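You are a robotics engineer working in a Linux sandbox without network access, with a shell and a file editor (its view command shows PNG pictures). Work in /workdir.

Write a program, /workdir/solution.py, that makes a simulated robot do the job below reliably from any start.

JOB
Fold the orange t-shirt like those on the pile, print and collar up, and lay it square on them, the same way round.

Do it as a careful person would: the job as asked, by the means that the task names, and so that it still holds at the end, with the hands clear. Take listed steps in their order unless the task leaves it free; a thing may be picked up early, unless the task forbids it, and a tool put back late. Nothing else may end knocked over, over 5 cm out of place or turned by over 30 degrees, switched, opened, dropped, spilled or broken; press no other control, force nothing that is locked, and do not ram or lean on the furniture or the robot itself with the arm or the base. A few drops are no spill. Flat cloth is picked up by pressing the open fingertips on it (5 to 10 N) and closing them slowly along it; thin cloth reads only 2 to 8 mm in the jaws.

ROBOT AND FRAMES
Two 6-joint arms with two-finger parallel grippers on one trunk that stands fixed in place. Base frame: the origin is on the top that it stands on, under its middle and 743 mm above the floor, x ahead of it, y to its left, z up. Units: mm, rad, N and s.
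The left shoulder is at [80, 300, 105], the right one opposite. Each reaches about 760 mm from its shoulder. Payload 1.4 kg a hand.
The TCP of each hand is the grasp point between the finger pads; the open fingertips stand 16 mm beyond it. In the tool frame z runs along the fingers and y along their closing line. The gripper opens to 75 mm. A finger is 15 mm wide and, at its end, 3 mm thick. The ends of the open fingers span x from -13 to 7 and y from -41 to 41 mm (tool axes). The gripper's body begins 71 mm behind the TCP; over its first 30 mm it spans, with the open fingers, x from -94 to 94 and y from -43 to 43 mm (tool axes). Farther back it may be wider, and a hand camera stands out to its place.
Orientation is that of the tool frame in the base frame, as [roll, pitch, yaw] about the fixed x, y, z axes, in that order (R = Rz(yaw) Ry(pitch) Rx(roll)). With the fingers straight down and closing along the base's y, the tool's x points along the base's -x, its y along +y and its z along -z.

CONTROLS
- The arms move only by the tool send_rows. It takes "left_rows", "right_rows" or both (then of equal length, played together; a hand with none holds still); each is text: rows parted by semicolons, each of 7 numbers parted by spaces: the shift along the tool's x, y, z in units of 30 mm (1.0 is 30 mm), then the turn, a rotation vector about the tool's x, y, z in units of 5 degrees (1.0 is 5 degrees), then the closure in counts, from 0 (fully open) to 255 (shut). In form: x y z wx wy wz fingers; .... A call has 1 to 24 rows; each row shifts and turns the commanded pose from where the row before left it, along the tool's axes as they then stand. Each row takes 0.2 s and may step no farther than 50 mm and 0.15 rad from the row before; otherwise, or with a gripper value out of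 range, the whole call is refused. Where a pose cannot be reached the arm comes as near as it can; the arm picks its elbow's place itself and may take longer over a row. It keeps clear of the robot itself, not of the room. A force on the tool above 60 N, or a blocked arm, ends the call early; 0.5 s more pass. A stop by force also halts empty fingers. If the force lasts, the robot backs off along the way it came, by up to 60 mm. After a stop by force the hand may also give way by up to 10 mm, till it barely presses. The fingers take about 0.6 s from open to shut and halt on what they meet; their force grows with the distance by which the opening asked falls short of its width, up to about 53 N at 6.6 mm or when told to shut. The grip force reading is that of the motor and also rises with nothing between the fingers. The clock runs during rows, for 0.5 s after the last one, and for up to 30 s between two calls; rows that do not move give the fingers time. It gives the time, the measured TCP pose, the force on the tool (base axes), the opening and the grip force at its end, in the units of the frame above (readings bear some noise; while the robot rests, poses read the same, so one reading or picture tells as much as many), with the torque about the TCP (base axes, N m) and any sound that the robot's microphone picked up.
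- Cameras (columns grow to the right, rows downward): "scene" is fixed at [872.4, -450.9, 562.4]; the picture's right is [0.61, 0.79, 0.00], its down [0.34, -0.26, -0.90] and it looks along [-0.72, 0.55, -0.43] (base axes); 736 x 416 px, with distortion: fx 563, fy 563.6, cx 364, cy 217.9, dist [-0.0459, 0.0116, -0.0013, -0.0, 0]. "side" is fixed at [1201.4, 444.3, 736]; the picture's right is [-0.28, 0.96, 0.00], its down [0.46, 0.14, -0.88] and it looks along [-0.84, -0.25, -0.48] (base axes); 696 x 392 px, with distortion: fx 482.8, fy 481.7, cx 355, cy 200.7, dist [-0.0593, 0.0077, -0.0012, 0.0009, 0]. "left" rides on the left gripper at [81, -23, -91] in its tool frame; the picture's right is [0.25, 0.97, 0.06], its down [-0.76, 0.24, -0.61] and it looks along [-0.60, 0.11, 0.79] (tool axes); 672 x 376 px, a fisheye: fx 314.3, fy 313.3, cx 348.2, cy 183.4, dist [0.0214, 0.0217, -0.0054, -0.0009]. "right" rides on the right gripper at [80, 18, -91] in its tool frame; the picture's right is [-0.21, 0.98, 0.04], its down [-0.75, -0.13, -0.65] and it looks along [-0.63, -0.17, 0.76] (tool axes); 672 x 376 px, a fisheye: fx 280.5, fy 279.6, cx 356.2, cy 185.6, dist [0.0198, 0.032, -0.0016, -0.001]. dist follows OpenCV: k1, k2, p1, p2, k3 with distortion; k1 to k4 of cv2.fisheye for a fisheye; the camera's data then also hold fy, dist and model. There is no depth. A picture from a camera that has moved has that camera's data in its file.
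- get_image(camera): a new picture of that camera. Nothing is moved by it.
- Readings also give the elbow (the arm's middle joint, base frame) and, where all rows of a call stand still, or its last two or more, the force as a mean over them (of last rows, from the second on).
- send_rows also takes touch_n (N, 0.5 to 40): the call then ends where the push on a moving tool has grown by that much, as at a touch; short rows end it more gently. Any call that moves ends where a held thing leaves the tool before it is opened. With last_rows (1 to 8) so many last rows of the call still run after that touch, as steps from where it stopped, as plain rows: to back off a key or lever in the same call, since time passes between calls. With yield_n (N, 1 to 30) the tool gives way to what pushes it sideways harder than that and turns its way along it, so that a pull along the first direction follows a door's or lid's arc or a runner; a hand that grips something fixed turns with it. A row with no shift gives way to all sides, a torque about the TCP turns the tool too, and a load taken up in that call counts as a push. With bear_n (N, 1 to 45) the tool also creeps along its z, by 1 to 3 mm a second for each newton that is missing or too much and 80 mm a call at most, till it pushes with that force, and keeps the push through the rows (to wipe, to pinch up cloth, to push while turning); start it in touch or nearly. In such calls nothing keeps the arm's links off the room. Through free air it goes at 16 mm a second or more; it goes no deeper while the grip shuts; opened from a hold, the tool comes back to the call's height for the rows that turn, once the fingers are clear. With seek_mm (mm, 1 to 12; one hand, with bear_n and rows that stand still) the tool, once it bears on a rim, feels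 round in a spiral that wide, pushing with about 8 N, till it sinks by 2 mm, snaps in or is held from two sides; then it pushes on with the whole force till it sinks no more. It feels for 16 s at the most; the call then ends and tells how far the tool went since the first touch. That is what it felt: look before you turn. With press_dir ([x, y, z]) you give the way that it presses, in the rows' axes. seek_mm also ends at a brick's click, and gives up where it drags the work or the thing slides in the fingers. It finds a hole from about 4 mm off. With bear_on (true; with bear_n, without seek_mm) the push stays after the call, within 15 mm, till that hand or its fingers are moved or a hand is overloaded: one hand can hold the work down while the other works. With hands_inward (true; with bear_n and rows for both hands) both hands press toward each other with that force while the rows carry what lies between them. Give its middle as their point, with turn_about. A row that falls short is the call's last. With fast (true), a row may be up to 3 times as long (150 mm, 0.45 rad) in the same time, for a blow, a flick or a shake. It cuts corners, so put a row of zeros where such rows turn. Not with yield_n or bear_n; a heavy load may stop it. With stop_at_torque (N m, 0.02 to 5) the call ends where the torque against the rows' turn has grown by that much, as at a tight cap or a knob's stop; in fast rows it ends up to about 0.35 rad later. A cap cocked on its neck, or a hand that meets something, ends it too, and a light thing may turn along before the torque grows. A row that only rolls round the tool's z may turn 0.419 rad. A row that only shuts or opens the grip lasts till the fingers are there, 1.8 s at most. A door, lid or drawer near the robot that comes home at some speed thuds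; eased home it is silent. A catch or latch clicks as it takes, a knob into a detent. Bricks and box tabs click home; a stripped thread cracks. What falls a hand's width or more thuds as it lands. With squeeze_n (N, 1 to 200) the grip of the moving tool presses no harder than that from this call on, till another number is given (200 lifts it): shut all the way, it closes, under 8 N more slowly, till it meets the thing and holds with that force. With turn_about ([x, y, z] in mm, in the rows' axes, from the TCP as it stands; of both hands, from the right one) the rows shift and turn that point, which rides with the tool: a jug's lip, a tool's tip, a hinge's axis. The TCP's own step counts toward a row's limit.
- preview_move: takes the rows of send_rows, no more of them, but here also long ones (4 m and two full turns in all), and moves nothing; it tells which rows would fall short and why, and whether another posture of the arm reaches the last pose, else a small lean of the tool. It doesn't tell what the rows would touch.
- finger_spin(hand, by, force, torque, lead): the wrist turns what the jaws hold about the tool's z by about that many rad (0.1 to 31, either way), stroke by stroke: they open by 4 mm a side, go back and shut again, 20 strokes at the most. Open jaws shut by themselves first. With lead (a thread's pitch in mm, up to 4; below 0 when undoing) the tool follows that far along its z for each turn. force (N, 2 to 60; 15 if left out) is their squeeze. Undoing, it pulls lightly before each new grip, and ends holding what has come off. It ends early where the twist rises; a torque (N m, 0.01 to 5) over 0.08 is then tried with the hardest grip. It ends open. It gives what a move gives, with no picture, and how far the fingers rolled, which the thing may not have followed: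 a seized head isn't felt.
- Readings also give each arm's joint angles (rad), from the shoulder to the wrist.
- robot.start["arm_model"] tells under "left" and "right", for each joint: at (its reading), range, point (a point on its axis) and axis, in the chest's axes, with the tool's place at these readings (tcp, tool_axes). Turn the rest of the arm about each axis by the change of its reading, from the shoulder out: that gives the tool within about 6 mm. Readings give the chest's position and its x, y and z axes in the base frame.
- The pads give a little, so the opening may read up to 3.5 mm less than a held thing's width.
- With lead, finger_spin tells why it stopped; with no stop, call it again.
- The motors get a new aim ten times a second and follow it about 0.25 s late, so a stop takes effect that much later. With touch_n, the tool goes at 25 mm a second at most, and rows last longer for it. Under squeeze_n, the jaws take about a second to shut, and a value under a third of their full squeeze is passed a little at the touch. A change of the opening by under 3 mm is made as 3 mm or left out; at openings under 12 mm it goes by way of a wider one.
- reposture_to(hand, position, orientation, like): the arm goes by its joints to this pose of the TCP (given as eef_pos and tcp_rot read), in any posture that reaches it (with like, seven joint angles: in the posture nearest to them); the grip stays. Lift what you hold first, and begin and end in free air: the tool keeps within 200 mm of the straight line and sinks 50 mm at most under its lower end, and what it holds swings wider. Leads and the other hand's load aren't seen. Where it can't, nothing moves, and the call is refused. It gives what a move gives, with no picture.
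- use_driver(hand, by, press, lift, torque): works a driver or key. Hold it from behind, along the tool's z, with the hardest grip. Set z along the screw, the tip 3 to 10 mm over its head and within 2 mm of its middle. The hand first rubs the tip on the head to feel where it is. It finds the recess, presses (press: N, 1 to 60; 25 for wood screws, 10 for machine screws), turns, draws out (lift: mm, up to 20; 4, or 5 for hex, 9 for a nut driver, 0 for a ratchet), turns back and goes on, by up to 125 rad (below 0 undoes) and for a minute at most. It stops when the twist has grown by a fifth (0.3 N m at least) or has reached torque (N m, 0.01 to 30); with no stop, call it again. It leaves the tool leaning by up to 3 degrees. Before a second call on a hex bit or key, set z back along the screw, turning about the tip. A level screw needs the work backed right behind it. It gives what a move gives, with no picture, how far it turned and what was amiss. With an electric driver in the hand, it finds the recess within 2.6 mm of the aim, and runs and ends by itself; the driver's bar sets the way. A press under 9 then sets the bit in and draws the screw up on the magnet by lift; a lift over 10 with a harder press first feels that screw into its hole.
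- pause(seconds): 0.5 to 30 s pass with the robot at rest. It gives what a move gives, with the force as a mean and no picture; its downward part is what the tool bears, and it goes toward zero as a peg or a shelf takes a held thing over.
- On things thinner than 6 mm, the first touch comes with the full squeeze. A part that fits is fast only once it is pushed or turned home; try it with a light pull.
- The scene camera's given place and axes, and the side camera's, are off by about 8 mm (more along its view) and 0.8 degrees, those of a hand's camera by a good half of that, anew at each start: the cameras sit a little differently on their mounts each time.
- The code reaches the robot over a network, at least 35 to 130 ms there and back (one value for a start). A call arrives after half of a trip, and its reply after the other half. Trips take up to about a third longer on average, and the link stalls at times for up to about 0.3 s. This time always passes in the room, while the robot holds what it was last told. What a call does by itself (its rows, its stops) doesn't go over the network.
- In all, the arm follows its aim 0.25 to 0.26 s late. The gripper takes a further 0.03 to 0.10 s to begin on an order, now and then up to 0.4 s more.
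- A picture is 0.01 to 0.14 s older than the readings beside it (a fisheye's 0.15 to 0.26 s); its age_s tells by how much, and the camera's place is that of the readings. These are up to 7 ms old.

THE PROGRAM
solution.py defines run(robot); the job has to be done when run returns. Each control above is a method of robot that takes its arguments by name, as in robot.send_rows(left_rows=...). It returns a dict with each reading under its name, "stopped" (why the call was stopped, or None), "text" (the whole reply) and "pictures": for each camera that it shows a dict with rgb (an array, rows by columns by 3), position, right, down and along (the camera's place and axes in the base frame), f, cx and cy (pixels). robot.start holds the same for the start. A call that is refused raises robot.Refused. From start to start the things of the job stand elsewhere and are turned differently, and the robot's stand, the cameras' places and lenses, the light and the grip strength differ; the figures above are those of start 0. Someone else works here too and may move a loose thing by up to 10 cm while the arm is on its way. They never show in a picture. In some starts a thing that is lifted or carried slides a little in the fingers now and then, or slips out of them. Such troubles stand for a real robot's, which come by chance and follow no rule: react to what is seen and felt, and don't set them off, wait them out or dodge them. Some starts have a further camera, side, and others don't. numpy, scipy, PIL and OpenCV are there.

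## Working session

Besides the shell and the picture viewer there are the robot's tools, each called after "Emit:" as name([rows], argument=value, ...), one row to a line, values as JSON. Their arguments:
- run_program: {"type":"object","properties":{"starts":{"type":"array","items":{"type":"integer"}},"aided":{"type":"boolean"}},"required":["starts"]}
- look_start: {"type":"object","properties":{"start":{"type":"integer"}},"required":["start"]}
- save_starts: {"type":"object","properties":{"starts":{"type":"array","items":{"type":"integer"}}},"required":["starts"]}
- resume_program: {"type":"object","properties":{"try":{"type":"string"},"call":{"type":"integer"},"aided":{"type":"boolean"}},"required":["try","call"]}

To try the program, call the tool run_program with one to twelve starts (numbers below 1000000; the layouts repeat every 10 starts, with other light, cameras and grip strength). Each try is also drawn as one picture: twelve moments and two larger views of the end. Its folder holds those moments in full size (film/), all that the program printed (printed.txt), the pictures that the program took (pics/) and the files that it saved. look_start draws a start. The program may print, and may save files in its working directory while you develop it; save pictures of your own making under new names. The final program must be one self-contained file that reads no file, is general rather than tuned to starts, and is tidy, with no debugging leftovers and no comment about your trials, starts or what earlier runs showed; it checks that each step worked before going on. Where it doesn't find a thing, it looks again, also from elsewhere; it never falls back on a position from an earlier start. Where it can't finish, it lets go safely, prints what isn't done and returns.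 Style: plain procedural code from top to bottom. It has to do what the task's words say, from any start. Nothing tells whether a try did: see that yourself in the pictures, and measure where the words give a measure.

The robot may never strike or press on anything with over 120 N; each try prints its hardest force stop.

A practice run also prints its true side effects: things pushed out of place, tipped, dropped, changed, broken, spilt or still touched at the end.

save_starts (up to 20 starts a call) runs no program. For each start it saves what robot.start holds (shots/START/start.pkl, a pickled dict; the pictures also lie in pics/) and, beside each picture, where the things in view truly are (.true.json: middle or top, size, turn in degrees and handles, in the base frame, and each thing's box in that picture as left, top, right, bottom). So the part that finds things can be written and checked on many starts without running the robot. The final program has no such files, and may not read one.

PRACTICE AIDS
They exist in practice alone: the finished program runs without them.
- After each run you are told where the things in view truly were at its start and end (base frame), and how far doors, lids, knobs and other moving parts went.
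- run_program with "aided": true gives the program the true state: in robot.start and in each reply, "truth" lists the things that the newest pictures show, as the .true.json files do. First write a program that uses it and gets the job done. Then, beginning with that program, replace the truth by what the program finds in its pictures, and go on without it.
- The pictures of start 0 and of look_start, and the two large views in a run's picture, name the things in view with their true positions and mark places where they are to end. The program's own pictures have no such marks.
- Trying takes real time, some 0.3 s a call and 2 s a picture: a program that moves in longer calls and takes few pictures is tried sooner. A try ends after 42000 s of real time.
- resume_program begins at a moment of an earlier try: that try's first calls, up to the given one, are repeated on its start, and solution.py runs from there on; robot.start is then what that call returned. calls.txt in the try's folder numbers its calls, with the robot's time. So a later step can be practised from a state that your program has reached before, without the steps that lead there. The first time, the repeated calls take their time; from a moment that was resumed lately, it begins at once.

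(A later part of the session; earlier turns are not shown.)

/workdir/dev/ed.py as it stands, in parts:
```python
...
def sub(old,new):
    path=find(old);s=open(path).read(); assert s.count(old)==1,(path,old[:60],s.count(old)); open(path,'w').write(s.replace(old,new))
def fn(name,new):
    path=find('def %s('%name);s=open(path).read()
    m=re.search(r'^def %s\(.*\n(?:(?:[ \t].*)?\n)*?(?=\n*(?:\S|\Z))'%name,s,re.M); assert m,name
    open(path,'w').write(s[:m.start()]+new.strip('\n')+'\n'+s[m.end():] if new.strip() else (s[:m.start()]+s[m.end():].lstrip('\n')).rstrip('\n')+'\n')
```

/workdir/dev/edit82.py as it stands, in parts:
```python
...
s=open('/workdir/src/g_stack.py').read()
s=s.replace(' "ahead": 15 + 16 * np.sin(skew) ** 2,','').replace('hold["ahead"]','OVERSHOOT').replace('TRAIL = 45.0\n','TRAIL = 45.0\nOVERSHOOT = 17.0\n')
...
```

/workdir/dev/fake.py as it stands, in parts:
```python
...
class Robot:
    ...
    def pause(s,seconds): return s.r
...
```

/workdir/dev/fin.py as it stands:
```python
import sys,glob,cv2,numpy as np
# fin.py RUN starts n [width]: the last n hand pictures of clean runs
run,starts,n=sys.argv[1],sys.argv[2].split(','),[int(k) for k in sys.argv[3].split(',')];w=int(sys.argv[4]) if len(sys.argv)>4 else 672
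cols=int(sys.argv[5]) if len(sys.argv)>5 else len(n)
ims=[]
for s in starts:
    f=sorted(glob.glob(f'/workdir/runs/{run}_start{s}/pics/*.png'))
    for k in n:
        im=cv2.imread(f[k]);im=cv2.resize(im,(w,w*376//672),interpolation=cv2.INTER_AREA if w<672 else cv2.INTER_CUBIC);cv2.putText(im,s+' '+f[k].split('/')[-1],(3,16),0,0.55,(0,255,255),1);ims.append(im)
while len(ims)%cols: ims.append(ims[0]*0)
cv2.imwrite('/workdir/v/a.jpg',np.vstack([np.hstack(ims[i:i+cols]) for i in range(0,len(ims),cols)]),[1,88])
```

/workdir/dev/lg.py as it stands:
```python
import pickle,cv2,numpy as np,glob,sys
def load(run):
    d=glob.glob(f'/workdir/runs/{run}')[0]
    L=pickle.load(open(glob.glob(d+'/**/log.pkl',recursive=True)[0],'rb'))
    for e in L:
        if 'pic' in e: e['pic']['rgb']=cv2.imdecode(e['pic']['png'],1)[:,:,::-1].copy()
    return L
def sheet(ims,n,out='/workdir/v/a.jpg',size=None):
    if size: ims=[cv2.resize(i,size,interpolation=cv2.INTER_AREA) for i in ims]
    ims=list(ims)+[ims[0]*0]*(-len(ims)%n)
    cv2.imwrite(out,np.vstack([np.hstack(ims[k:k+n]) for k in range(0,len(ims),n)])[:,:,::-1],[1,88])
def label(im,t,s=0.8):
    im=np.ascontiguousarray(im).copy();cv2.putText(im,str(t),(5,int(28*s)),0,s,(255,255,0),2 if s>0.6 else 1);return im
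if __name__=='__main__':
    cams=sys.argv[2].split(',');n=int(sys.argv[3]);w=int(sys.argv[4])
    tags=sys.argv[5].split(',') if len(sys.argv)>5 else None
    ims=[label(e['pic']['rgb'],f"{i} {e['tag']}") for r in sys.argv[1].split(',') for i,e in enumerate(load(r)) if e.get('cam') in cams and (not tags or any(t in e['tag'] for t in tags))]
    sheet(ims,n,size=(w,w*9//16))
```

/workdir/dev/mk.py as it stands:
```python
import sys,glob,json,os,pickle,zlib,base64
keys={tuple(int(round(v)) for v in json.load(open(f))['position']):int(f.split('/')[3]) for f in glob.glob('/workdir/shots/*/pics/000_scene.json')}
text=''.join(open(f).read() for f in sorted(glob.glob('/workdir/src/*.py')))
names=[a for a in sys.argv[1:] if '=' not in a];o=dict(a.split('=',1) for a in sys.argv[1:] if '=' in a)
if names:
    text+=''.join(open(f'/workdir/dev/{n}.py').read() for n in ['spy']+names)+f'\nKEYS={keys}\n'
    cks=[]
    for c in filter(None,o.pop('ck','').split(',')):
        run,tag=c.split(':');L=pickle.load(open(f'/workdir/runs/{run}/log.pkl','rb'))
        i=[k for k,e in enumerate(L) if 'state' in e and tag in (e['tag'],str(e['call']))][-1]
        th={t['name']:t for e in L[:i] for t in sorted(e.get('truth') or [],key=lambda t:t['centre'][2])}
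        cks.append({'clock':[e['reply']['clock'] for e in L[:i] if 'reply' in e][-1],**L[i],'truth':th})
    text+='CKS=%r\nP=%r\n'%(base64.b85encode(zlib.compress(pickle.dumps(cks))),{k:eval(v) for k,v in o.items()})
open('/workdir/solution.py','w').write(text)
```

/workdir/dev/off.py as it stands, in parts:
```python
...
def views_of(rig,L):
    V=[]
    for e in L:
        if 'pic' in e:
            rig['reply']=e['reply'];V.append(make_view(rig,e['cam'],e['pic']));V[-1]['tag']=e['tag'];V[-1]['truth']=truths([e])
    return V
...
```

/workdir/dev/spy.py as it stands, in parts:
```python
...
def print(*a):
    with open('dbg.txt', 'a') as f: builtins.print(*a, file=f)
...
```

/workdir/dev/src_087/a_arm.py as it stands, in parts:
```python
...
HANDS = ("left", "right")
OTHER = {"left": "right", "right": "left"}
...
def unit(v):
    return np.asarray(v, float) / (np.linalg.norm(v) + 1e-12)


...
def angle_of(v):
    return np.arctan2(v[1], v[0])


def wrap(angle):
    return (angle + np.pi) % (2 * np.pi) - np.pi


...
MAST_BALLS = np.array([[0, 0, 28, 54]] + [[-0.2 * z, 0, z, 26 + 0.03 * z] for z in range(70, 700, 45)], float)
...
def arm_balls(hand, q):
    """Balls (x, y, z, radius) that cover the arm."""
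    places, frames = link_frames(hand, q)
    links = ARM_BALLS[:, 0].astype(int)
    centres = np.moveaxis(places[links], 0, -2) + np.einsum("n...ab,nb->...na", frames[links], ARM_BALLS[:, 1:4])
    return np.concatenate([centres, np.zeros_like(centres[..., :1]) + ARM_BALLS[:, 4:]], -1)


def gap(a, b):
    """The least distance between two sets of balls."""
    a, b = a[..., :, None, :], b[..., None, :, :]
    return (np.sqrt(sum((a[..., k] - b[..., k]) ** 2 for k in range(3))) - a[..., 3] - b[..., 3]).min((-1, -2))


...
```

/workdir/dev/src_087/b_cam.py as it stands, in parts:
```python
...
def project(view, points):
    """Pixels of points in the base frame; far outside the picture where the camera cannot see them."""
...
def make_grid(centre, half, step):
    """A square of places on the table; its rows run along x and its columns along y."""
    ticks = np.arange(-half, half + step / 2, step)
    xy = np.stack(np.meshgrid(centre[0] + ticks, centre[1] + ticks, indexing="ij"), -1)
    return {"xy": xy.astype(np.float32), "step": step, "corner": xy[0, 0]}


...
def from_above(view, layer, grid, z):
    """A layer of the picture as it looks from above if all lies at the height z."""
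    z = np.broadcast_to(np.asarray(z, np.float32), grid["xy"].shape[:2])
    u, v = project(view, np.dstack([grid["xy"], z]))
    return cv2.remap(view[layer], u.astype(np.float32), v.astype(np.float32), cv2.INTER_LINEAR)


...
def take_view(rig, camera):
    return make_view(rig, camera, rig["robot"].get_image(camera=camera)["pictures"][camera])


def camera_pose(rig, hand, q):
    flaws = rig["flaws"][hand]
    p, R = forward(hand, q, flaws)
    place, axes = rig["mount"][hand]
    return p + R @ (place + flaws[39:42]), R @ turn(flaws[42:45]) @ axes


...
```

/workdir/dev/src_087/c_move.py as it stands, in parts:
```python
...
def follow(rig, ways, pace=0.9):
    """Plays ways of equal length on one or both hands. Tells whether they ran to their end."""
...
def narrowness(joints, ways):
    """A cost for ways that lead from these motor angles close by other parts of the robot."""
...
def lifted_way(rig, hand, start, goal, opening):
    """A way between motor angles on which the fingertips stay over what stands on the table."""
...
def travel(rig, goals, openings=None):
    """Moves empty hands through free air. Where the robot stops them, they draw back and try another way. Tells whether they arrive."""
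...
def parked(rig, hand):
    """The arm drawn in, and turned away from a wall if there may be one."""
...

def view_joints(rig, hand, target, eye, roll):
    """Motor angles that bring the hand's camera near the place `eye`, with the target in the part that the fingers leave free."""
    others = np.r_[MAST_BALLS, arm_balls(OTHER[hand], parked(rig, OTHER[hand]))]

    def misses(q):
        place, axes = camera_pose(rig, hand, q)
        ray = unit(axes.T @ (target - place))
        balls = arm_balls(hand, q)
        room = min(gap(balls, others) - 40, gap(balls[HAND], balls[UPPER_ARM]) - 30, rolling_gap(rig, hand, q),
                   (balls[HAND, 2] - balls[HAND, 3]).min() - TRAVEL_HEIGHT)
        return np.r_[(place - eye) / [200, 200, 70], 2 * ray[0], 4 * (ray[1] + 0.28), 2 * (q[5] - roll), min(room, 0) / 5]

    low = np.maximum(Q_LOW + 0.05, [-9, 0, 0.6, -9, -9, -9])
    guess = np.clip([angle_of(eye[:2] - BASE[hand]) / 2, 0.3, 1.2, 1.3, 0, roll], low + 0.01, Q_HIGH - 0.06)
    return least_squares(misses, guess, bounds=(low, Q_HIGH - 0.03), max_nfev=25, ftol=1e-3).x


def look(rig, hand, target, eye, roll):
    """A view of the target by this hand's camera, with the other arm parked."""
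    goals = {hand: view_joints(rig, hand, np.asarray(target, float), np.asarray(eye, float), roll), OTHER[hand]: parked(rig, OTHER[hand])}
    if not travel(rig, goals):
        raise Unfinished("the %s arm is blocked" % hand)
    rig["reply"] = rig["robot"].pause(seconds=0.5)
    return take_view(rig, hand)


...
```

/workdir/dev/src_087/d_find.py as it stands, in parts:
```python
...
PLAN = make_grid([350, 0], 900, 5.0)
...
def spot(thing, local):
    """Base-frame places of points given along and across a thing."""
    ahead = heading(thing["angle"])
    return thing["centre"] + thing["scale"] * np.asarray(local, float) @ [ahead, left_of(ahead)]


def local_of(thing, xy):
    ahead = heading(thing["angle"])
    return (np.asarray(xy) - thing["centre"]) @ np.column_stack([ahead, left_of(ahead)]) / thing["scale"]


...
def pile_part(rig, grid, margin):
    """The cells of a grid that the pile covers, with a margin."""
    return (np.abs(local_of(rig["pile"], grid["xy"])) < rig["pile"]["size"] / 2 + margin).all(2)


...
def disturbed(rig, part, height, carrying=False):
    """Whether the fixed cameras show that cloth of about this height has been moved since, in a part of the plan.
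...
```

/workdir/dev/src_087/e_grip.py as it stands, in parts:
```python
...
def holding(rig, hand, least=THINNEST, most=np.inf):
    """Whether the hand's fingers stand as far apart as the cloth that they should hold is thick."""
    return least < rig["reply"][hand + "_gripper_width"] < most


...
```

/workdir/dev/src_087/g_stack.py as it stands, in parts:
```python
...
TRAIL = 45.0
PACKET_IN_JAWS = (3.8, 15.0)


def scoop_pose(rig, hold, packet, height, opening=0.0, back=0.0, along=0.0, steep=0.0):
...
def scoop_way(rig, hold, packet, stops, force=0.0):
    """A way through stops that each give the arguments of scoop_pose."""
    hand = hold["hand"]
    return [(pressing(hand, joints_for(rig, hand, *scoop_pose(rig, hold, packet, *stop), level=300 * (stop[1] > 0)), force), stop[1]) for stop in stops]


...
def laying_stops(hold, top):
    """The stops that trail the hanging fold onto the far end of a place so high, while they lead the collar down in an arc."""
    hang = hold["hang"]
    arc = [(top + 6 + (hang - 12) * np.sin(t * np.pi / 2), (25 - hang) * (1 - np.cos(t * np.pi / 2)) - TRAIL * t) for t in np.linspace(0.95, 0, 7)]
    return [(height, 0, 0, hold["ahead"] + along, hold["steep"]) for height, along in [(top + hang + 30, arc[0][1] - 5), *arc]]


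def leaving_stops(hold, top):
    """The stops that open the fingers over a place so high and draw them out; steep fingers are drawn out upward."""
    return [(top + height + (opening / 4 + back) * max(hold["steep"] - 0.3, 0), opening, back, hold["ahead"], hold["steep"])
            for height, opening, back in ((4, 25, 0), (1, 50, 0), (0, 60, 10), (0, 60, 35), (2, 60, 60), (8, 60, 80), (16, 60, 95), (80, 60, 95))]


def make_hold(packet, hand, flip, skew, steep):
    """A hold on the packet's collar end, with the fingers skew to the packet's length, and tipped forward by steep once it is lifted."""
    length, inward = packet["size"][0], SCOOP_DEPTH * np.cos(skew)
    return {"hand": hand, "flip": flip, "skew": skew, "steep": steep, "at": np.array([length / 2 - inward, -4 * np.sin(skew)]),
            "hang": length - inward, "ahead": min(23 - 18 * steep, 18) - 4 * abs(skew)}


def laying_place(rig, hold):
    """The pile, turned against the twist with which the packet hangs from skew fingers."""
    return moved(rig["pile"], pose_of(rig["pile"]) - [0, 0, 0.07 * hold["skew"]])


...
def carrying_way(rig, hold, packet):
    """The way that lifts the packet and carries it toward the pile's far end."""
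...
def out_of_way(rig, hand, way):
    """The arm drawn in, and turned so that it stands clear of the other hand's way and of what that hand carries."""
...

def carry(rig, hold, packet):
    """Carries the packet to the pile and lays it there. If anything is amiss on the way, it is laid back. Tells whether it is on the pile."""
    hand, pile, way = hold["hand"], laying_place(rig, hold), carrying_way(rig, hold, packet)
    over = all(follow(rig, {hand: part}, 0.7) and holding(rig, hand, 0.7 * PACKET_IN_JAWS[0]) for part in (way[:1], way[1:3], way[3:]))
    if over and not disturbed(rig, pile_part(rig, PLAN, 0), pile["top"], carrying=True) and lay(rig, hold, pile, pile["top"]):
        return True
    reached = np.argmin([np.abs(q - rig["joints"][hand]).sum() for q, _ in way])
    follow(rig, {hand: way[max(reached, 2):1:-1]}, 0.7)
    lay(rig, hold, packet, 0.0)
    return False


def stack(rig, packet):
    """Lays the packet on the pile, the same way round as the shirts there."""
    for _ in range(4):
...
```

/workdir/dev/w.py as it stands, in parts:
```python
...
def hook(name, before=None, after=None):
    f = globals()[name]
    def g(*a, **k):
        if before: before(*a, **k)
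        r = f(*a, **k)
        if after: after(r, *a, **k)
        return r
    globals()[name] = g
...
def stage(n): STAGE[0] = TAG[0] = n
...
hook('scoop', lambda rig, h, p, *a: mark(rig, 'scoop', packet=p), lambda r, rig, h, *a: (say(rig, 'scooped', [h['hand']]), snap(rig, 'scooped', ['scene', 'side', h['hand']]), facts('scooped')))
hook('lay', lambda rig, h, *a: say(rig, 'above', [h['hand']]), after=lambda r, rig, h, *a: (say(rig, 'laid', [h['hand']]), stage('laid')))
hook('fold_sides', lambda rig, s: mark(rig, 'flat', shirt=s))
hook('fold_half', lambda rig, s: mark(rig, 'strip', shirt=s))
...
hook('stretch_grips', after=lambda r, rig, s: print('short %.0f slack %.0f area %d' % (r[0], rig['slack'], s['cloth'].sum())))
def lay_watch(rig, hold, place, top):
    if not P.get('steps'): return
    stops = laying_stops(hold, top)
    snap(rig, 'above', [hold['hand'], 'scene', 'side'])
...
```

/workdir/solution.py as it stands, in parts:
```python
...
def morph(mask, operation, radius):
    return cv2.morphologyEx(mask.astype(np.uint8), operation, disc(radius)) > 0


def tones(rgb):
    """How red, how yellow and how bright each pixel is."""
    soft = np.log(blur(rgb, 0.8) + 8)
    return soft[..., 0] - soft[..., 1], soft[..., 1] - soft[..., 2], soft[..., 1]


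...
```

```bash
cd /workdir/dev && grep -l -i -E "\bpat\b|def pat|flatten|stroke" *.py src_*/*.py 2>/dev/null | head -20; grep -h -i -E "def pat|def flatten|def iron" -A12 *.py | cut -c1-220 | head -50; cat e23.py | cut -c1-240; python fin.py 088 200,201,202,204,205,207,208,210,214 -3 640 3
```

```text
e16.py
e20.py
ed.py
g1.py
p5.py
solution_088.py
src_048/f_fold.py
src_060/f_fold.py
src_069/f_fold.py
src_080/f_fold.py
src_081/f_fold.py
src_087/f_fold.py
def pat_test(rig, force, places):
    pile = rig['pile']
    for at in places:
        grip = make_grip([np.r_[spot(pile, at), rig['table'] + pile['top'] + 20]], 0, pinch_axes(0, np.arange(8) * np.pi / 8, 0.0))
        plan = choose(rig, plan_grips(rig, [grip]), 99) or plan_grips(rig, [grip])[0][1]
        (hand, grip), = plan.items()
        way = [(pressing(hand, joints_for(rig, hand, grip['tips'][0] + h * UP, grip['R']), f * force), 0) for h, f in ((60, 0), (25, 0), (10, 0), (0, 0.5), (-2, 1), (-2.1, 1), (-2, 0.3), (10, 0), (60, 0))]
        travel(rig, {hand: way[0][0]}); follow(rig, {hand: way[:6]}); say(rig, 'pat', [hand]); follow(rig, {hand: way[6:]})
def main(rig):
    pop_variant(); K.update(P); RIG.append(rig)
    packet = restore(rig)['packet']
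    hand, flip, skew = P['hold']; length = packet['size'][0]
    hold = {"hand": hand, "flip": flip, "skew": skew, "steep": K['steep'], "flat": K['flat'], "hang": length - K["depth"] * np.cos(skew),
--
def pathok(st):
    ways={h:np.linspace(PARKED,st[h],25) for h in HANDS};B={h:arm_balls(h,w) for h,w in ways.items()}
    return gap(*B.values()).min()>50 and min(own_gap(b).min() for b in B.values())>45
t0=time.time()
for kind,N in (('low',1700),('any',700),('mast',800)):
    Q={h:poses(h,40000,*{'low':([130,-220,0],[520,220,100]),'any':([100,-350,0],[550,350,400]),'mast':([-50,-150,0],[220,150,350])}[kind]) for h in HANDS}
    if kind=='mast': Q={h:np.r_[q,poses(h,40000,[40,-130,0],[200,130,40])] for h,q in Q.items()}
    n=0
    while n<N:
        h=HANDS[rng.integers(2)];o=OTHER[h]
        q=Q[h][rng.integers(len(Q[h]))];qo=Q[o][rng.integers(len(Q[o]))]
        if kind=='mast' or kind=='any' and rng.random()<.3: qo=np.r_[PARKED[:5],rng.uniform(-1.9,1.9)]
        other=MAST_BALLS if kind=='mast' else arm_balls(o,qo);b=arm_balls(h,q)

def true_state(rig):
    def quad(P, t):
        c = local_of(P, np.array(t['corners'])[:, :2]); m = c.mean(0); return c[np.argsort(np.arctan2(*(c - m).T[::-1]))]
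    a = np.radians(TRUTH['shirt board']['yaw'] + 90); a += np.pi * (abs(wrap(a - rig['pile']['angle'])) > 2); p = TRUTH['folded club t-shirt']; o = TRUTH['orange club t-shirt']
    F = {'centre': np.array(p['centre'][:2]), 'angle': a, 'scale': 1}; q = quad(F, o); f = lambda x: ' '.join('%d' % round(v) for v in np.ravel(x))
    print('TRUE mean', f(local_of(F, o['centre'][:2])), '| neck', f(local_of(F, o['neck'][:2])), '| corners', ', '.join(map(f, q)), '| turn', f(np.degrees(angle_of(q[1] + q[2] - q[0] - q[3]))), '| z', f([o['centre'][2] - p['top_z'], o['top_
def main(rig):
    packet = restore(rig)['packet']; pop_variant(); globals().update({k: v for k, v in P.items() if k.isupper()}); P['steps'] = 1
    hold = {**make_hold(packet, *P['hold']), **P.get('more', {})}
    plan = choose(rig, plan_grips(rig, scoop_grips(rig, hold, packet)), 12)
    if not plan: packet, plan = make_room(rig, packet, lambda placed: scoop_grips(rig, hold, placed), see_packet)
    if scoop(rig, hold, packet, plan) and carry(rig, hold, packet):
        stage('laid'); see_folded(rig, rig['pile']['centre'], rig['pile']['top'] + 28, 28, rig['pile']['angle']); true_state(rig); snap(rig, 'laid', ['side', 'scene'])
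```

View /workdir/v/a.jpg

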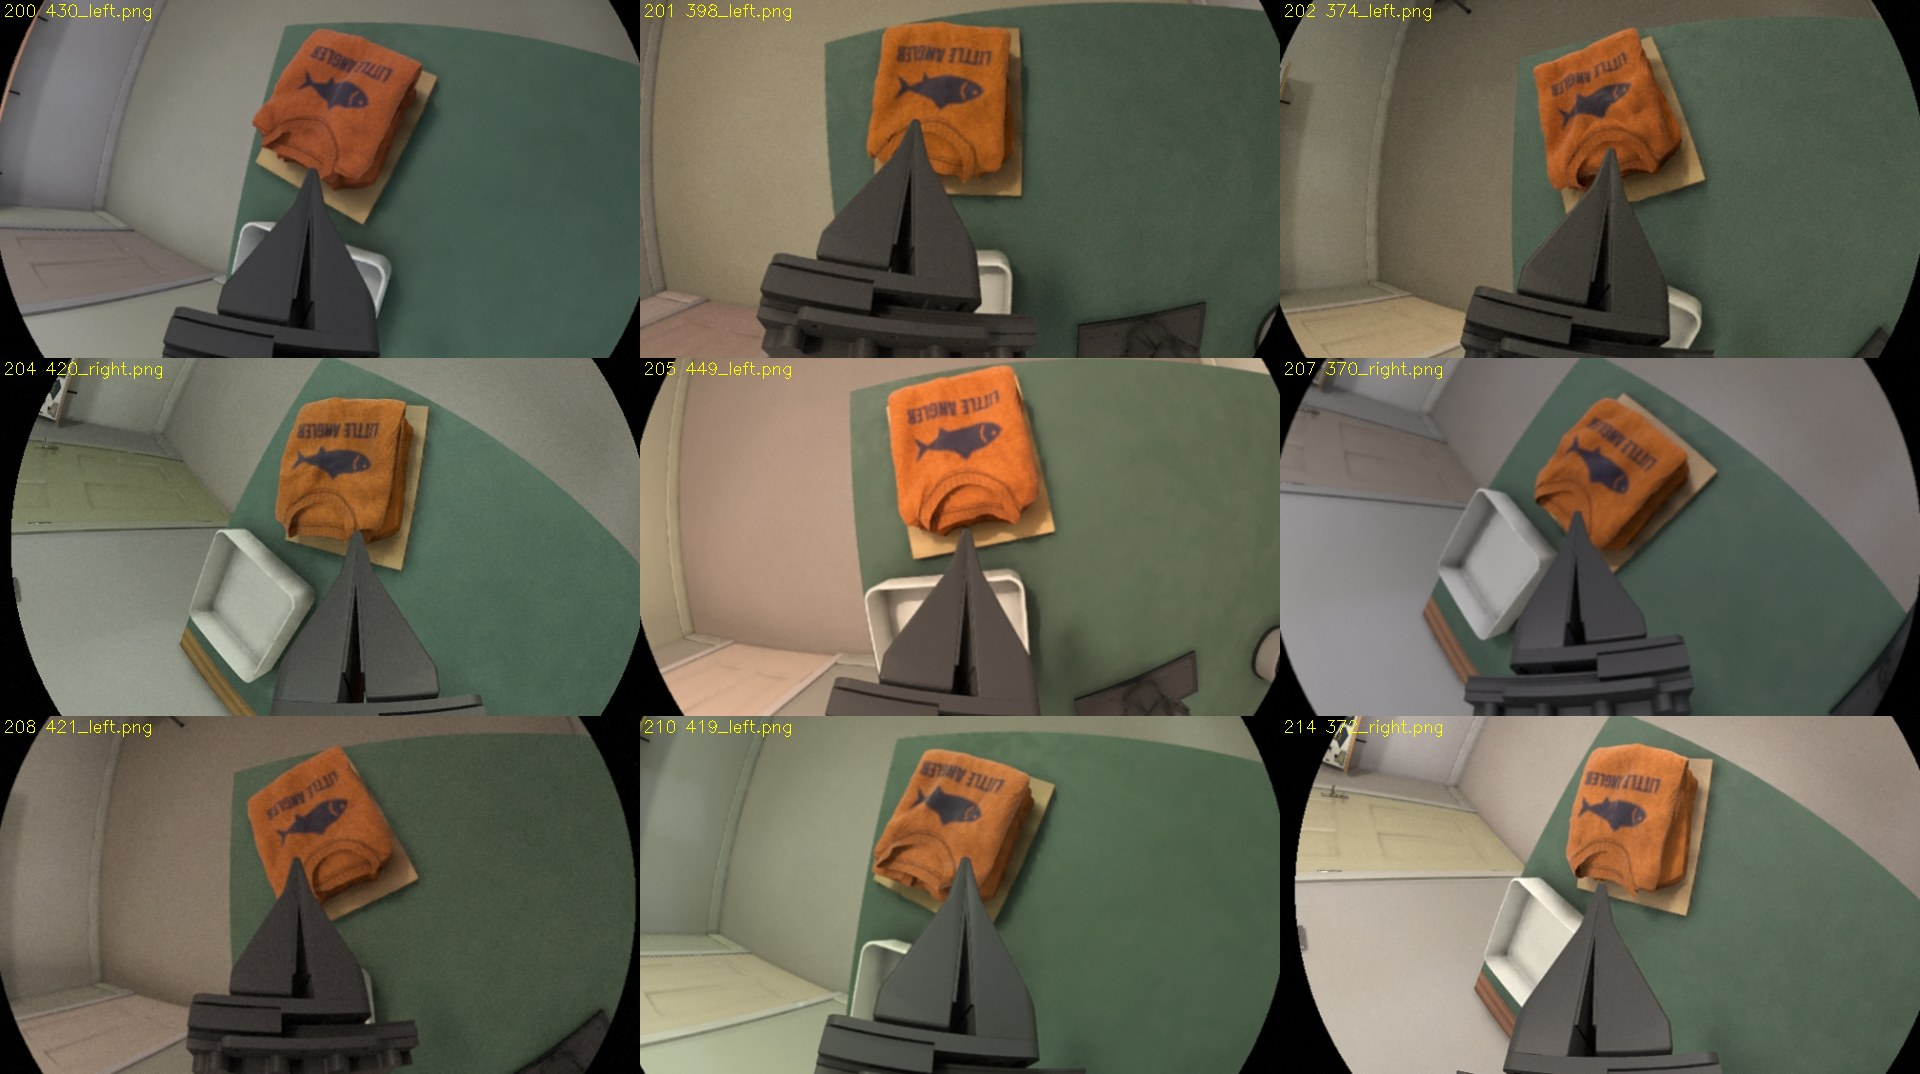

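```bash
cd /workdir/dev && cat ed.py && diff -rq ../src src_087; python - <<'E'
from ed import *
sub('''def view_joints(rig, hand, target, eye, roll):
    """Motor angles that bring the hand's camera near the place `eye`, with the target in the part that the fingers leave free."""
    others = np.r_[MAST_BALLS, arm_balls(OTHER[hand], parked(rig, OTHER[hand]))]
''','''def view_joints(rig, hand, target, eye, roll, avoid):
    """Motor angles that bring the hand's camera near the place `eye`, with the target in the part that the fingers leave free.

    avoid: the motor angles through which the other arm goes meanwhile.
    """
    others = np.vstack([MAST_BALLS, *arm_balls(OTHER[hand], np.array(avoid))])
''')
sub('''    goals = {hand: view_joints(rig, hand, np.asarray(target, float), np.asarray(eye, float), roll), OTHER[hand]: parked(rig, OTHER[hand])}
    if not travel(rig, goals):''','''    aside = parked(rig, OTHER[hand])
    if not travel(rig, {hand: view_joints(rig, hand, np.array(target), np.array(eye), roll, [aside]), OTHER[hand]: aside}):''')
E
cat > t62.py <<'E'
from off import *
for run in sys.argv[1:]:
  for d in sorted(glob.glob(f'/workdir/runs/{run}_*'),key=lambda s:s[-1]):
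    L=pickle.load(open(d+'/log.pkl','rb'));i=[k for k,e in enumerate(L) if 'state' in e and e['tag']=='scoop']
    txt=open(d+'/dbg.txt').read();hold=eval('{%s}'%re.findall(r"hold \{(.*)\}",txt)[-1],{'np':np,'array':np.array})
    e=L[i[-1]];rig=e['state'];pile=rig['pile'];pk=e['more']['packet'];hand=hold['hand'];other=OTHER[hand];place=laying_place(rig,hold)
    way=[q for q,_ in scoop_way(rig,hold,place,laying_stops(hold,pile['top'])[::7]+leaving_stops(hold,pile['top'])[-2:])]
    rig['joints']={hand:way[0],other:out_of_way(rig,other,carrying_way(rig,hold,pk))}
    target=np.r_[spot(pile,(-35,0)),rig['table']+pile['top']+15]
    def los(p):
        line=np.c_[np.linspace(p,target,40),np.zeros(40)]
        return '%4d %2d (%3d %3d)'%(np.linalg.norm(p-target),np.degrees(np.arcsin(unit(p-target)[2])),*[gap(line,arm_balls(hand,q)[:-4]) for q in way[:2]])+' az %4d'%np.degrees(wrap(angle_of(p-target)-pile['angle']))
    out=[d[-3:],hand[0]]
    for roll in (0,):
        t=time.time();q=view_joints(rig,other,target,np.r_[spot(pile,(-150,0)),430],roll,way);p,ax=camera_pose(rig,other,q)
        out+=[q,los(p),unit(ax.T@(target-p))[:2],'n %.1f'%narrowness(rig['joints'],{other:lifted_way(rig,other,rig['joints'][other],q,0)}),'%.1fs'%(time.time()-t)]
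    for v in rig['watched']: out+=['|',v['camera'][:2],los(v['place']),np.ravel(project(v,target[None])).round()]
    print(*out)
E
python t62.py 087
```

```text
import re,glob
def find(pat):
    f=[p for p in sorted(glob.glob('/workdir/src/*.py')) if pat in open(p).read()]; assert len(f)==1,(pat[:70],f); return f[0]
def sub(old,new):
    path=find(old);s=open(path).read(); assert s.count(old)==1,(path,old[:60],s.count(old)); open(path,'w').write(s.replace(old,new))
def fn(name,new):
    path=find('def %s('%name);s=open(path).read()
    m=re.search(r'^def %s\(.*\n(?:(?:[ \t].*)?\n)*?(?=\n*(?:\S|\Z))'%name,s,re.M); assert m,name
    open(path,'w').write(s[:m.start()]+new.strip('\n')+'\n'+s[m.end():] if new.strip() else (s[:m.start()]+s[m.end():].lstrip('\n')).rstrip('\n')+'\n')
t90 l [ 0.14  0.57  0.6   1.4  -0.95  0.44]  557 33 ( 86 130) az  122 [-0.11 -0.27] n 0.0 0.0s | sc 1099 39 ( 85 130) az  128 [574. 126.] | si  999 45 ( -2  66) az   63 [102. 206.]
t91 l [ 0.93  0.57  0.6   0.78 -0.6   0.45]  606 28 (115 106) az   69 [-0.43 -0.44] n 0.0 0.0s | sc  942 36 (121 120) az  129 [685. 311.] | si  653 76 ( -2  70) az    7 [200. 583.]
t92 l [ 0.37  0.53  0.6   1.19 -0.74  0.45]  531 35 ( 91 102) az   77 [-0.21 -0.33] n 0.0 0.0s | sc 1088 39 ( 93 111) az   95 [585. 136.] | si  988 43 ( -7  15) az   26 [ 99. 206.]
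t83 l [ 0.58  0.58  0.6   0.94 -0.8   0.54]  583 29 ( 91  81) az   65 [-0.29 -0.39] n 0.0 0.0s | sc 1019 43 ( -1  16) az   25 [ 53. 225.] | si 1023 30 (104 108) az  113 [603. 255.]
t93 l [ 0.63  0.56  0.6   0.84 -0.67  0.47]  562 31 ( 91  74) az   63 [-0.37 -0.41] n 0.0 0.0s | sc 1023 45 ( 27  45) az   30 [ 50. 178.] | si  672 64 ( 51 105) az  168 [501. 489.]
t94 r [-0.38  0.15  0.99  1.26  0.09 -0.05]  598 25 (109  -8) az   15 [-0.38 -0.36] n 0.0 0.0s | sc  717 74 ( 13 109) az  -64 [239. 559.] | si 1075 42 ( 12  74) az   70 [569. 193.]
t95 l [ 0.73  0.55  0.6   0.93 -0.7   0.5 ]  579 30 (120  88) az   64 [-0.3  -0.39] n 0.0 0.0s | sc  750 43 ( 83  -8) az  -16 [ 19. 389.] | si  659 50 (109 113) az  161 [592. 451.]
t96 r [-0.87  0.57  0.63  0.64  0.46 -0.57]  627 28 ( 86 -14) az   64 [ 0.32 -0.47] n 0.0 0.0s | sc 1028 38 (-58  22) az   88 [709. 134.] | si  928 64 ( 37 109) az  157 [537. 430.]
t97 r [-0.85  0.23  0.89  1.09  0.22 -0.2 ]  576 29 (114  20) az   58 [ 0.09 -0.42] n 0.0 0.0s | sc  786 67 ( 31  42) az  -19 [ 87. 570.] | si 1019 38 (-33  28) az  101 [574. 201.]
t87 r [-0.83  0.22  0.87  1.16  0.19 -0.16]  588 29 (105  25) az   56 [ 0.11 -0.44] n 0.0 0.0s | sc 1061 38 (-25   2) az   92 [626. 178.] | si  795 60 ( 45  55) az  -20 [146. 410.]
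t98 l [ 0.64  0.58  0.6   0.82 -0.75  0.47]  565 31 ( 96  72) az   60 [-0.4  -0.41] n 0.0 0.0s | sc 1010 44 (-16  15) az   22 [ 33. 192.] | si 1165 37 ( 75  98) az   79 [516. 104.]
t99 l [ 0.94  0.6   0.6   0.53 -0.48  0.49]  629 26 (102  72) az   64 [-0.48 -0.51] n 0.0 0.0s | sc  715 46 ( 53  12) az    2 [-77. 464.] | si 1073 29 (112 115) az  116 [638. 249.]
```

```bash
cd /workdir/dev && python - <<'E'
from ed import *
fn('laying_stops','''
def laying_stops(hold, top, trail=TRAIL):
    """The stops that trail the hanging fold onto the far end of a place so high, while they lead the collar down in an arc."""
    hang = hold["hang"]
    arc = [(top + 6 + (hang - 12) * np.sin(t * np.pi / 2), (25 - hang) * (1 - np.cos(t * np.pi / 2)) - trail * t) for t in np.linspace(0.95, 0, 7)]
    return [(height, 0, 0, hold["ahead"] + along, hold["steep"]) for height, along in [(top + hang + 30, arc[0][1] - 5), *arc]]
''')
fn('lay','''
def lower(rig, hold, place):
    """Lays the held packet down on a place. Tells whether the hand got down."""
    way = scoop_way(rig, hold, place, laying_stops(hold, place["top"]))
    return any(follow(rig, {hold["hand"]: way[first:]}, 0.5) for first in (0, 2, 5))


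def leave(rig, hold, place):
    """Opens the fingers and slides the lower one out from under the packet."""
    if not follow(rig, {hold["hand"]: scoop_way(rig, hold, place, leaving_stops(hold, place["top"]))}, 0.7):
        follow(rig, {hold["hand"]: scoop_way(rig, hold, place, leaving_stops(hold, place["top"] + 20)[4:])}, 0.7)


def pile_views(rig, hold, place):
    """Views of the pile's print by the fixed cameras and by the free hand's, which stays where it is from then on."""
    other = OTHER[hold["hand"]]
    way = scoop_way(rig, hold, place, laying_stops(hold, place["top"])[::7] + leaving_stops(hold, place["top"])[-2:])
    q = view_joints(rig, other, np.r_[spot(place, PRINT_MIDDLE), place["top"]], np.r_[spot(place, (-300, 0)), 440], 0.0, [q for q, _ in way])
    ways = {other: lifted_way(rig, other, rig["joints"][other], q, 0.0)}
    if narrowness(rig["joints"], ways) < 2:
        follow(rig, ways, pace=2.0)
    rig["reply"] = rig["robot"].pause(seconds=0.5)
    return [take_view(rig, other), *rig["watched"]]


def print_offset(rig, before, after):
    """How far the print of a shirt on the pile lies off the pile's own, by like views without it and with it; None if none show both."""
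    middle, z = spot(rig["pile"], PRINT_MIDDLE), rig["table"] + rig["pile"]["top"]
    narrow, wide, offsets = (make_grid(centre, half, 2.0) for centre, half in ((middle, 54), (middle, 104), ((0, 0), 50)))
    rises = np.arange(16, 50, 2.0)
    likeness = np.array([[cv2.matchTemplate(from_above(new, "weave", wide, z + rise), from_above(old, "weave", narrow, z), cv2.TM_CCORR_NORMED)
                          for rise in rises] for old, new in zip(before, after)])
    likeness = likeness[likeness.max((1, 2, 3)) > 0.55]
    if not len(likeness):
        return None
    fit = likeness.sum(0) - ((rises[:, None, None] - 32) / 60) ** 2 - (offsets["xy"] ** 2).sum(2) / 120 ** 2
    return offsets["xy"].reshape(-1, 2)[fit.max(0).argmax()]


def lay_on_pile(rig, hold):
    """Lays the packet on the pile, and anew if its print doesn't come to lie over the pile's. Tells whether it was let go there."""
    place = laying_place(rig, hold)
    before = pile_views(rig, hold, place)
    for tolerance in (12, 18, np.inf):
        if not lower(rig, hold, place):
            return False
        offset = print_offset(rig, before, [take_view(rig, view["camera"]) for view in before])
        if offset is None or np.linalg.norm(offset) < tolerance:
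            break
        follow(rig, {hold["hand"]: scoop_way(rig, hold, place, laying_stops(hold, place["top"], 10.0)[::-1])}, 0.5)
        place = {**place, "centre": place["centre"] - 0.8 * offset}
    leave(rig, hold, place)
    return True
''')
fn('carry','''
def carry(rig, hold, packet):
    """Carries the packet to the pile and lays it there. If anything is amiss on the way, it is laid back. Tells whether it is on the pile."""
    hand, way = hold["hand"], carrying_way(rig, hold, packet)
    over = all(follow(rig, {hand: part}, 0.7) and holding(rig, hand, 0.7 * PACKET_IN_JAWS[0]) for part in (way[:1], way[1:3], way[3:]))
    if over and not disturbed(rig, pile_part(rig, PLAN, 0), rig["pile"]["top"], carrying=True) and lay_on_pile(rig, hold):
        return True
    reached = np.argmin([np.abs(q - rig["joints"][hand]).sum() for q, _ in way])
    follow(rig, {OTHER[hand]: [(out_of_way(rig, OTHER[hand], way), 0.0)]})
    follow(rig, {hand: way[max(reached, 2):1:-1]}, 0.7)
    lower(rig, hold, {**packet, "top": 0.0})
    leave(rig, hold, {**packet, "top": 0.0})
    return False
''')
sub('PACKET_IN_JAWS = (3.8, 15.0)\n','PACKET_IN_JAWS = (3.8, 15.0)\nPRINT_MIDDLE = (-28.0, 0.0)\n')
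sub('min(23 - 18 * steep, 18) - 4 * abs(skew)','min(25 - 18 * steep, 20) - 4 * abs(skew)')
s=open('w.py').read()
a=s.index("hook('lay', lambda rig");b=s.index("hook('fold_sides'");c=s.index('def lay_watch')
s=s[:a]+s[b:c]+'''
def true_state(rig, tag):
    def quad(P, t):
        c = local_of(P, np.array(t['corners'])[:, :2]); m = c.mean(0); return c[np.argsort(np.arctan2(*(c - m).T[::-1]))]
    a = np.radians(TRUTH['shirt board']['yaw'] + 90); a += np.pi * (abs(wrap(a - rig['pile']['angle'])) > 2); p = TRUTH['folded club t-shirt']; o = TRUTH['orange club t-shirt']
    F = {'centre': np.array(p['centre'][:2]), 'angle': a, 'scale': 1}; q = quad(F, o); f = lambda x: ' '.join('%d' % round(v) for v in np.ravel(x))
    print('TRUE', tag, 'mean', f(local_of(F, o['centre'][:2])), '| neck', f(local_of(F, o['neck'][:2])), '| corners', ', '.join(map(f, q)), '| turn', f(np.degrees(angle_of(q[1] + q[2] - q[0] - q[3]))), '| z', f([o['centre'][2] - p['top_z'], o['top_z'] - p['top_z']]), '| board', f(local_of(F, TRUTH['shirt board']['centre'][:2])))
hook('pile_views', lambda rig, h, *a: say(rig, 'above', [h['hand']]))
hook('lower', after=lambda r, rig, h, *a: say(rig, 'down', [h['hand']]))
hook('print_offset', after=lambda r, rig, *a: true_state(rig, 'held, measured %s' % (None if r is None else local_of(rig['pile'], rig['pile']['centre'] + r).round())))
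hook('leave', after=lambda r, rig, h, *a: (say(rig, 'laid', [h['hand']]), stage('laid')))
hook('withdraw', lambda rig: true_state(rig, 'end'))
hook('lay_on_pile', lambda rig, h: h.update(ahead=h['ahead'] + P.get('ahead', 0)))
'''
open('w_087.py','w').write(open('w.py').read());open('w.py','w').write(s)
E
sed -i 's/spot(pile,(-150,0)),430/spot(pile,(-300,0)),440/' t62.py; python t62.py 087 | cut -c1-100; cat > t63.py <<'E'
from off import *
# dry test of print_offset on the check views
for s in (90,94,98):
    L=load(f'087_start{s}');i=[k for k,e in enumerate(L) if 'state' in e and e['tag']=='scoop'][-1];rig=L[i]['state']
    A=views_of(rig,[e for e in L if e['tag']=='pile' and e.get('cam') in HANDS][-4:]);B=views_of(rig,[e for e in L if e['tag']=='laid' and e.get('cam') in HANDS][-4:])
    t=time.time();f=lambda r:None if r is None else local_of(rig['pile'],rig['pile']['centre']+r).round()
    print(s,f(print_offset(rig,A,B)),time.time()-t,[f(print_offset(rig,[a],[b])) for a,b in zip(A,B)],f(print_offset(rig,rig['watched'],rig['watched'])))
E
python t63.py
```

```text
t90 l [ 0.08  0.52  0.67  1.39 -0.99  0.42]  573 33 ( 91 130) az  123 [-0.11 -0.31] n 0.0 0.0s | sc 
t91 l [ 0.79  0.58  0.6   0.77 -0.79  0.46]  619 28 (117 111) az   75 [-0.43 -0.45] n 0.0 0.0s | sc 
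t92 l [ 0.21  0.57  0.6   1.21 -0.94  0.48]  547 35 ( 97 107) az   83 [-0.21 -0.34] n 0.0 0.0s | sc 
t83 l [ 0.46  0.61  0.6   0.96 -0.95  0.58]  596 29 ( 93  93) az   69 [-0.25 -0.38] n 0.0 0.0s | sc 
t93 l [ 0.51  0.59  0.6   0.81 -0.84  0.49]  570 30 ( 93  87) az   68 [-0.38 -0.42] n 0.0 0.0s | sc 
t94 r [-0.32  0.17  0.98  1.24  0.08 -0.14]  591 26 (109  -5) az   14 [-0.46 -0.41] n 0.0 0.1s | sc 
t95 l [ 0.63  0.58  0.6   0.93 -0.82  0.53]  587 30 (121  96) az   68 [-0.29 -0.4 ] n 0.0 0.0s | sc 
t96 r [-1.17  0.33  0.9   0.58  0.09 -0.48]  677 26 ( 35 -46) az   74 [ 0.38 -0.46] n 0.0 0.0s | sc 
t97 r [-1.1   0.17  0.87  1.09  0.12 -0.31]  620 29 (112  19) az   66 [ 0.32 -0.37] n 0.0 0.1s | sc 
t87 r [-0.83  0.2   0.97  1.14  0.15 -0.17]  581 27 (108  21) az   56 [ 0.03 -0.38] n 0.0 0.1s | sc 
t98 l [ 0.56  0.6   0.6   0.8  -0.85  0.5 ]  570 31 ( 96  81) az   64 [-0.39 -0.43] n 0.0 0.0s | sc 
t99 l [ 0.82  0.61  0.6   0.49 -0.69  0.45]  640 26 (102  86) az   69 [-0.5  -0.54] n 0.0 0.0s | sc 
90 None 0.06450438499450684 [None, None, None, None] [11. 20.]
94 None 0.06341218948364258 [None, None, None, None] None
98 None 0.06382489204406738 [None, None, None, None] [13.  6.]
```

```bash
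cd /workdir/dev && python - <<'E'
from ed import *
fn('print_offset','''
def ink_map(view, grid, z):
    """How much ink the view shows on cloth that lies at the height z."""
    cloth = morph(from_above(view, "cloth", grid, z) > 0.9, cv2.MORPH_ERODE, 2)
    return np.clip(0.85 - tones(from_above(view, "rgb", grid, z))[0] / view["orange"], 0, 0.4) * cloth


def print_offset(rig, before, after):
    """How far the print of a shirt on the pile lies off the pile's own, by like views without it and with it; None if none show both."""
    middle, z = spot(rig["pile"], PRINT_MIDDLE), rig["table"] + rig["pile"]["top"]
    narrow, wide, offsets = (make_grid(centre, half, 2.0) for centre, half in ((middle, 66), (middle, 116), ((0, 0), 50)))
    rises = np.arange(16, 50, 2.0)
    likeness = np.array([[cv2.matchTemplate(ink_map(new, wide, z + rise), ink_map(old, narrow, z), cv2.TM_CCORR_NORMED) for rise in rises]
                         for old, new in zip(before, after)])
    likeness = likeness[likeness.max((1, 2, 3)) > 0.7]
    if not len(likeness):
        return None
    fit = likeness.sum(0) - ((rises[:, None, None] - 32) / 60) ** 2 - (offsets["xy"] ** 2).sum(2) / 120 ** 2
    return offsets["xy"].reshape(-1, 2)[fit.max(0).argmax()]
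''')
sub('spot(place, (-300, 0)), 440]','spot(place, (-100, 0)), 440]')
E
python t63.py; cat > queue.txt <<'E'
ahead=0
ahead=0
ahead=0
ahead=-20
ahead=0
ahead=20
ahead=0
ahead=-20
ahead=0
ahead=-20
ahead=0
ahead=0
E
python mk.py w e9; python -c "
import ast;ast.parse(open('/workdir/solution.py').read())"
```

```text
90 [-3. 13.] 0.12665033340454102 [array([-4., 17.]), array([ 1., 12.]), array([-3., 13.]), array([-5., 15.])] [11. 20.]
94 [-9. -6.] 0.125701904296875 [array([-11.,  -2.]), array([-4., -2.]), array([-7., -3.]), array([-9., -3.])] None
98 [10.  3.] 0.12385153770446777 [array([9., 5.]), array([14.,  4.]), array([10.,  1.]), array([10.,  1.])] [11.  8.]
```

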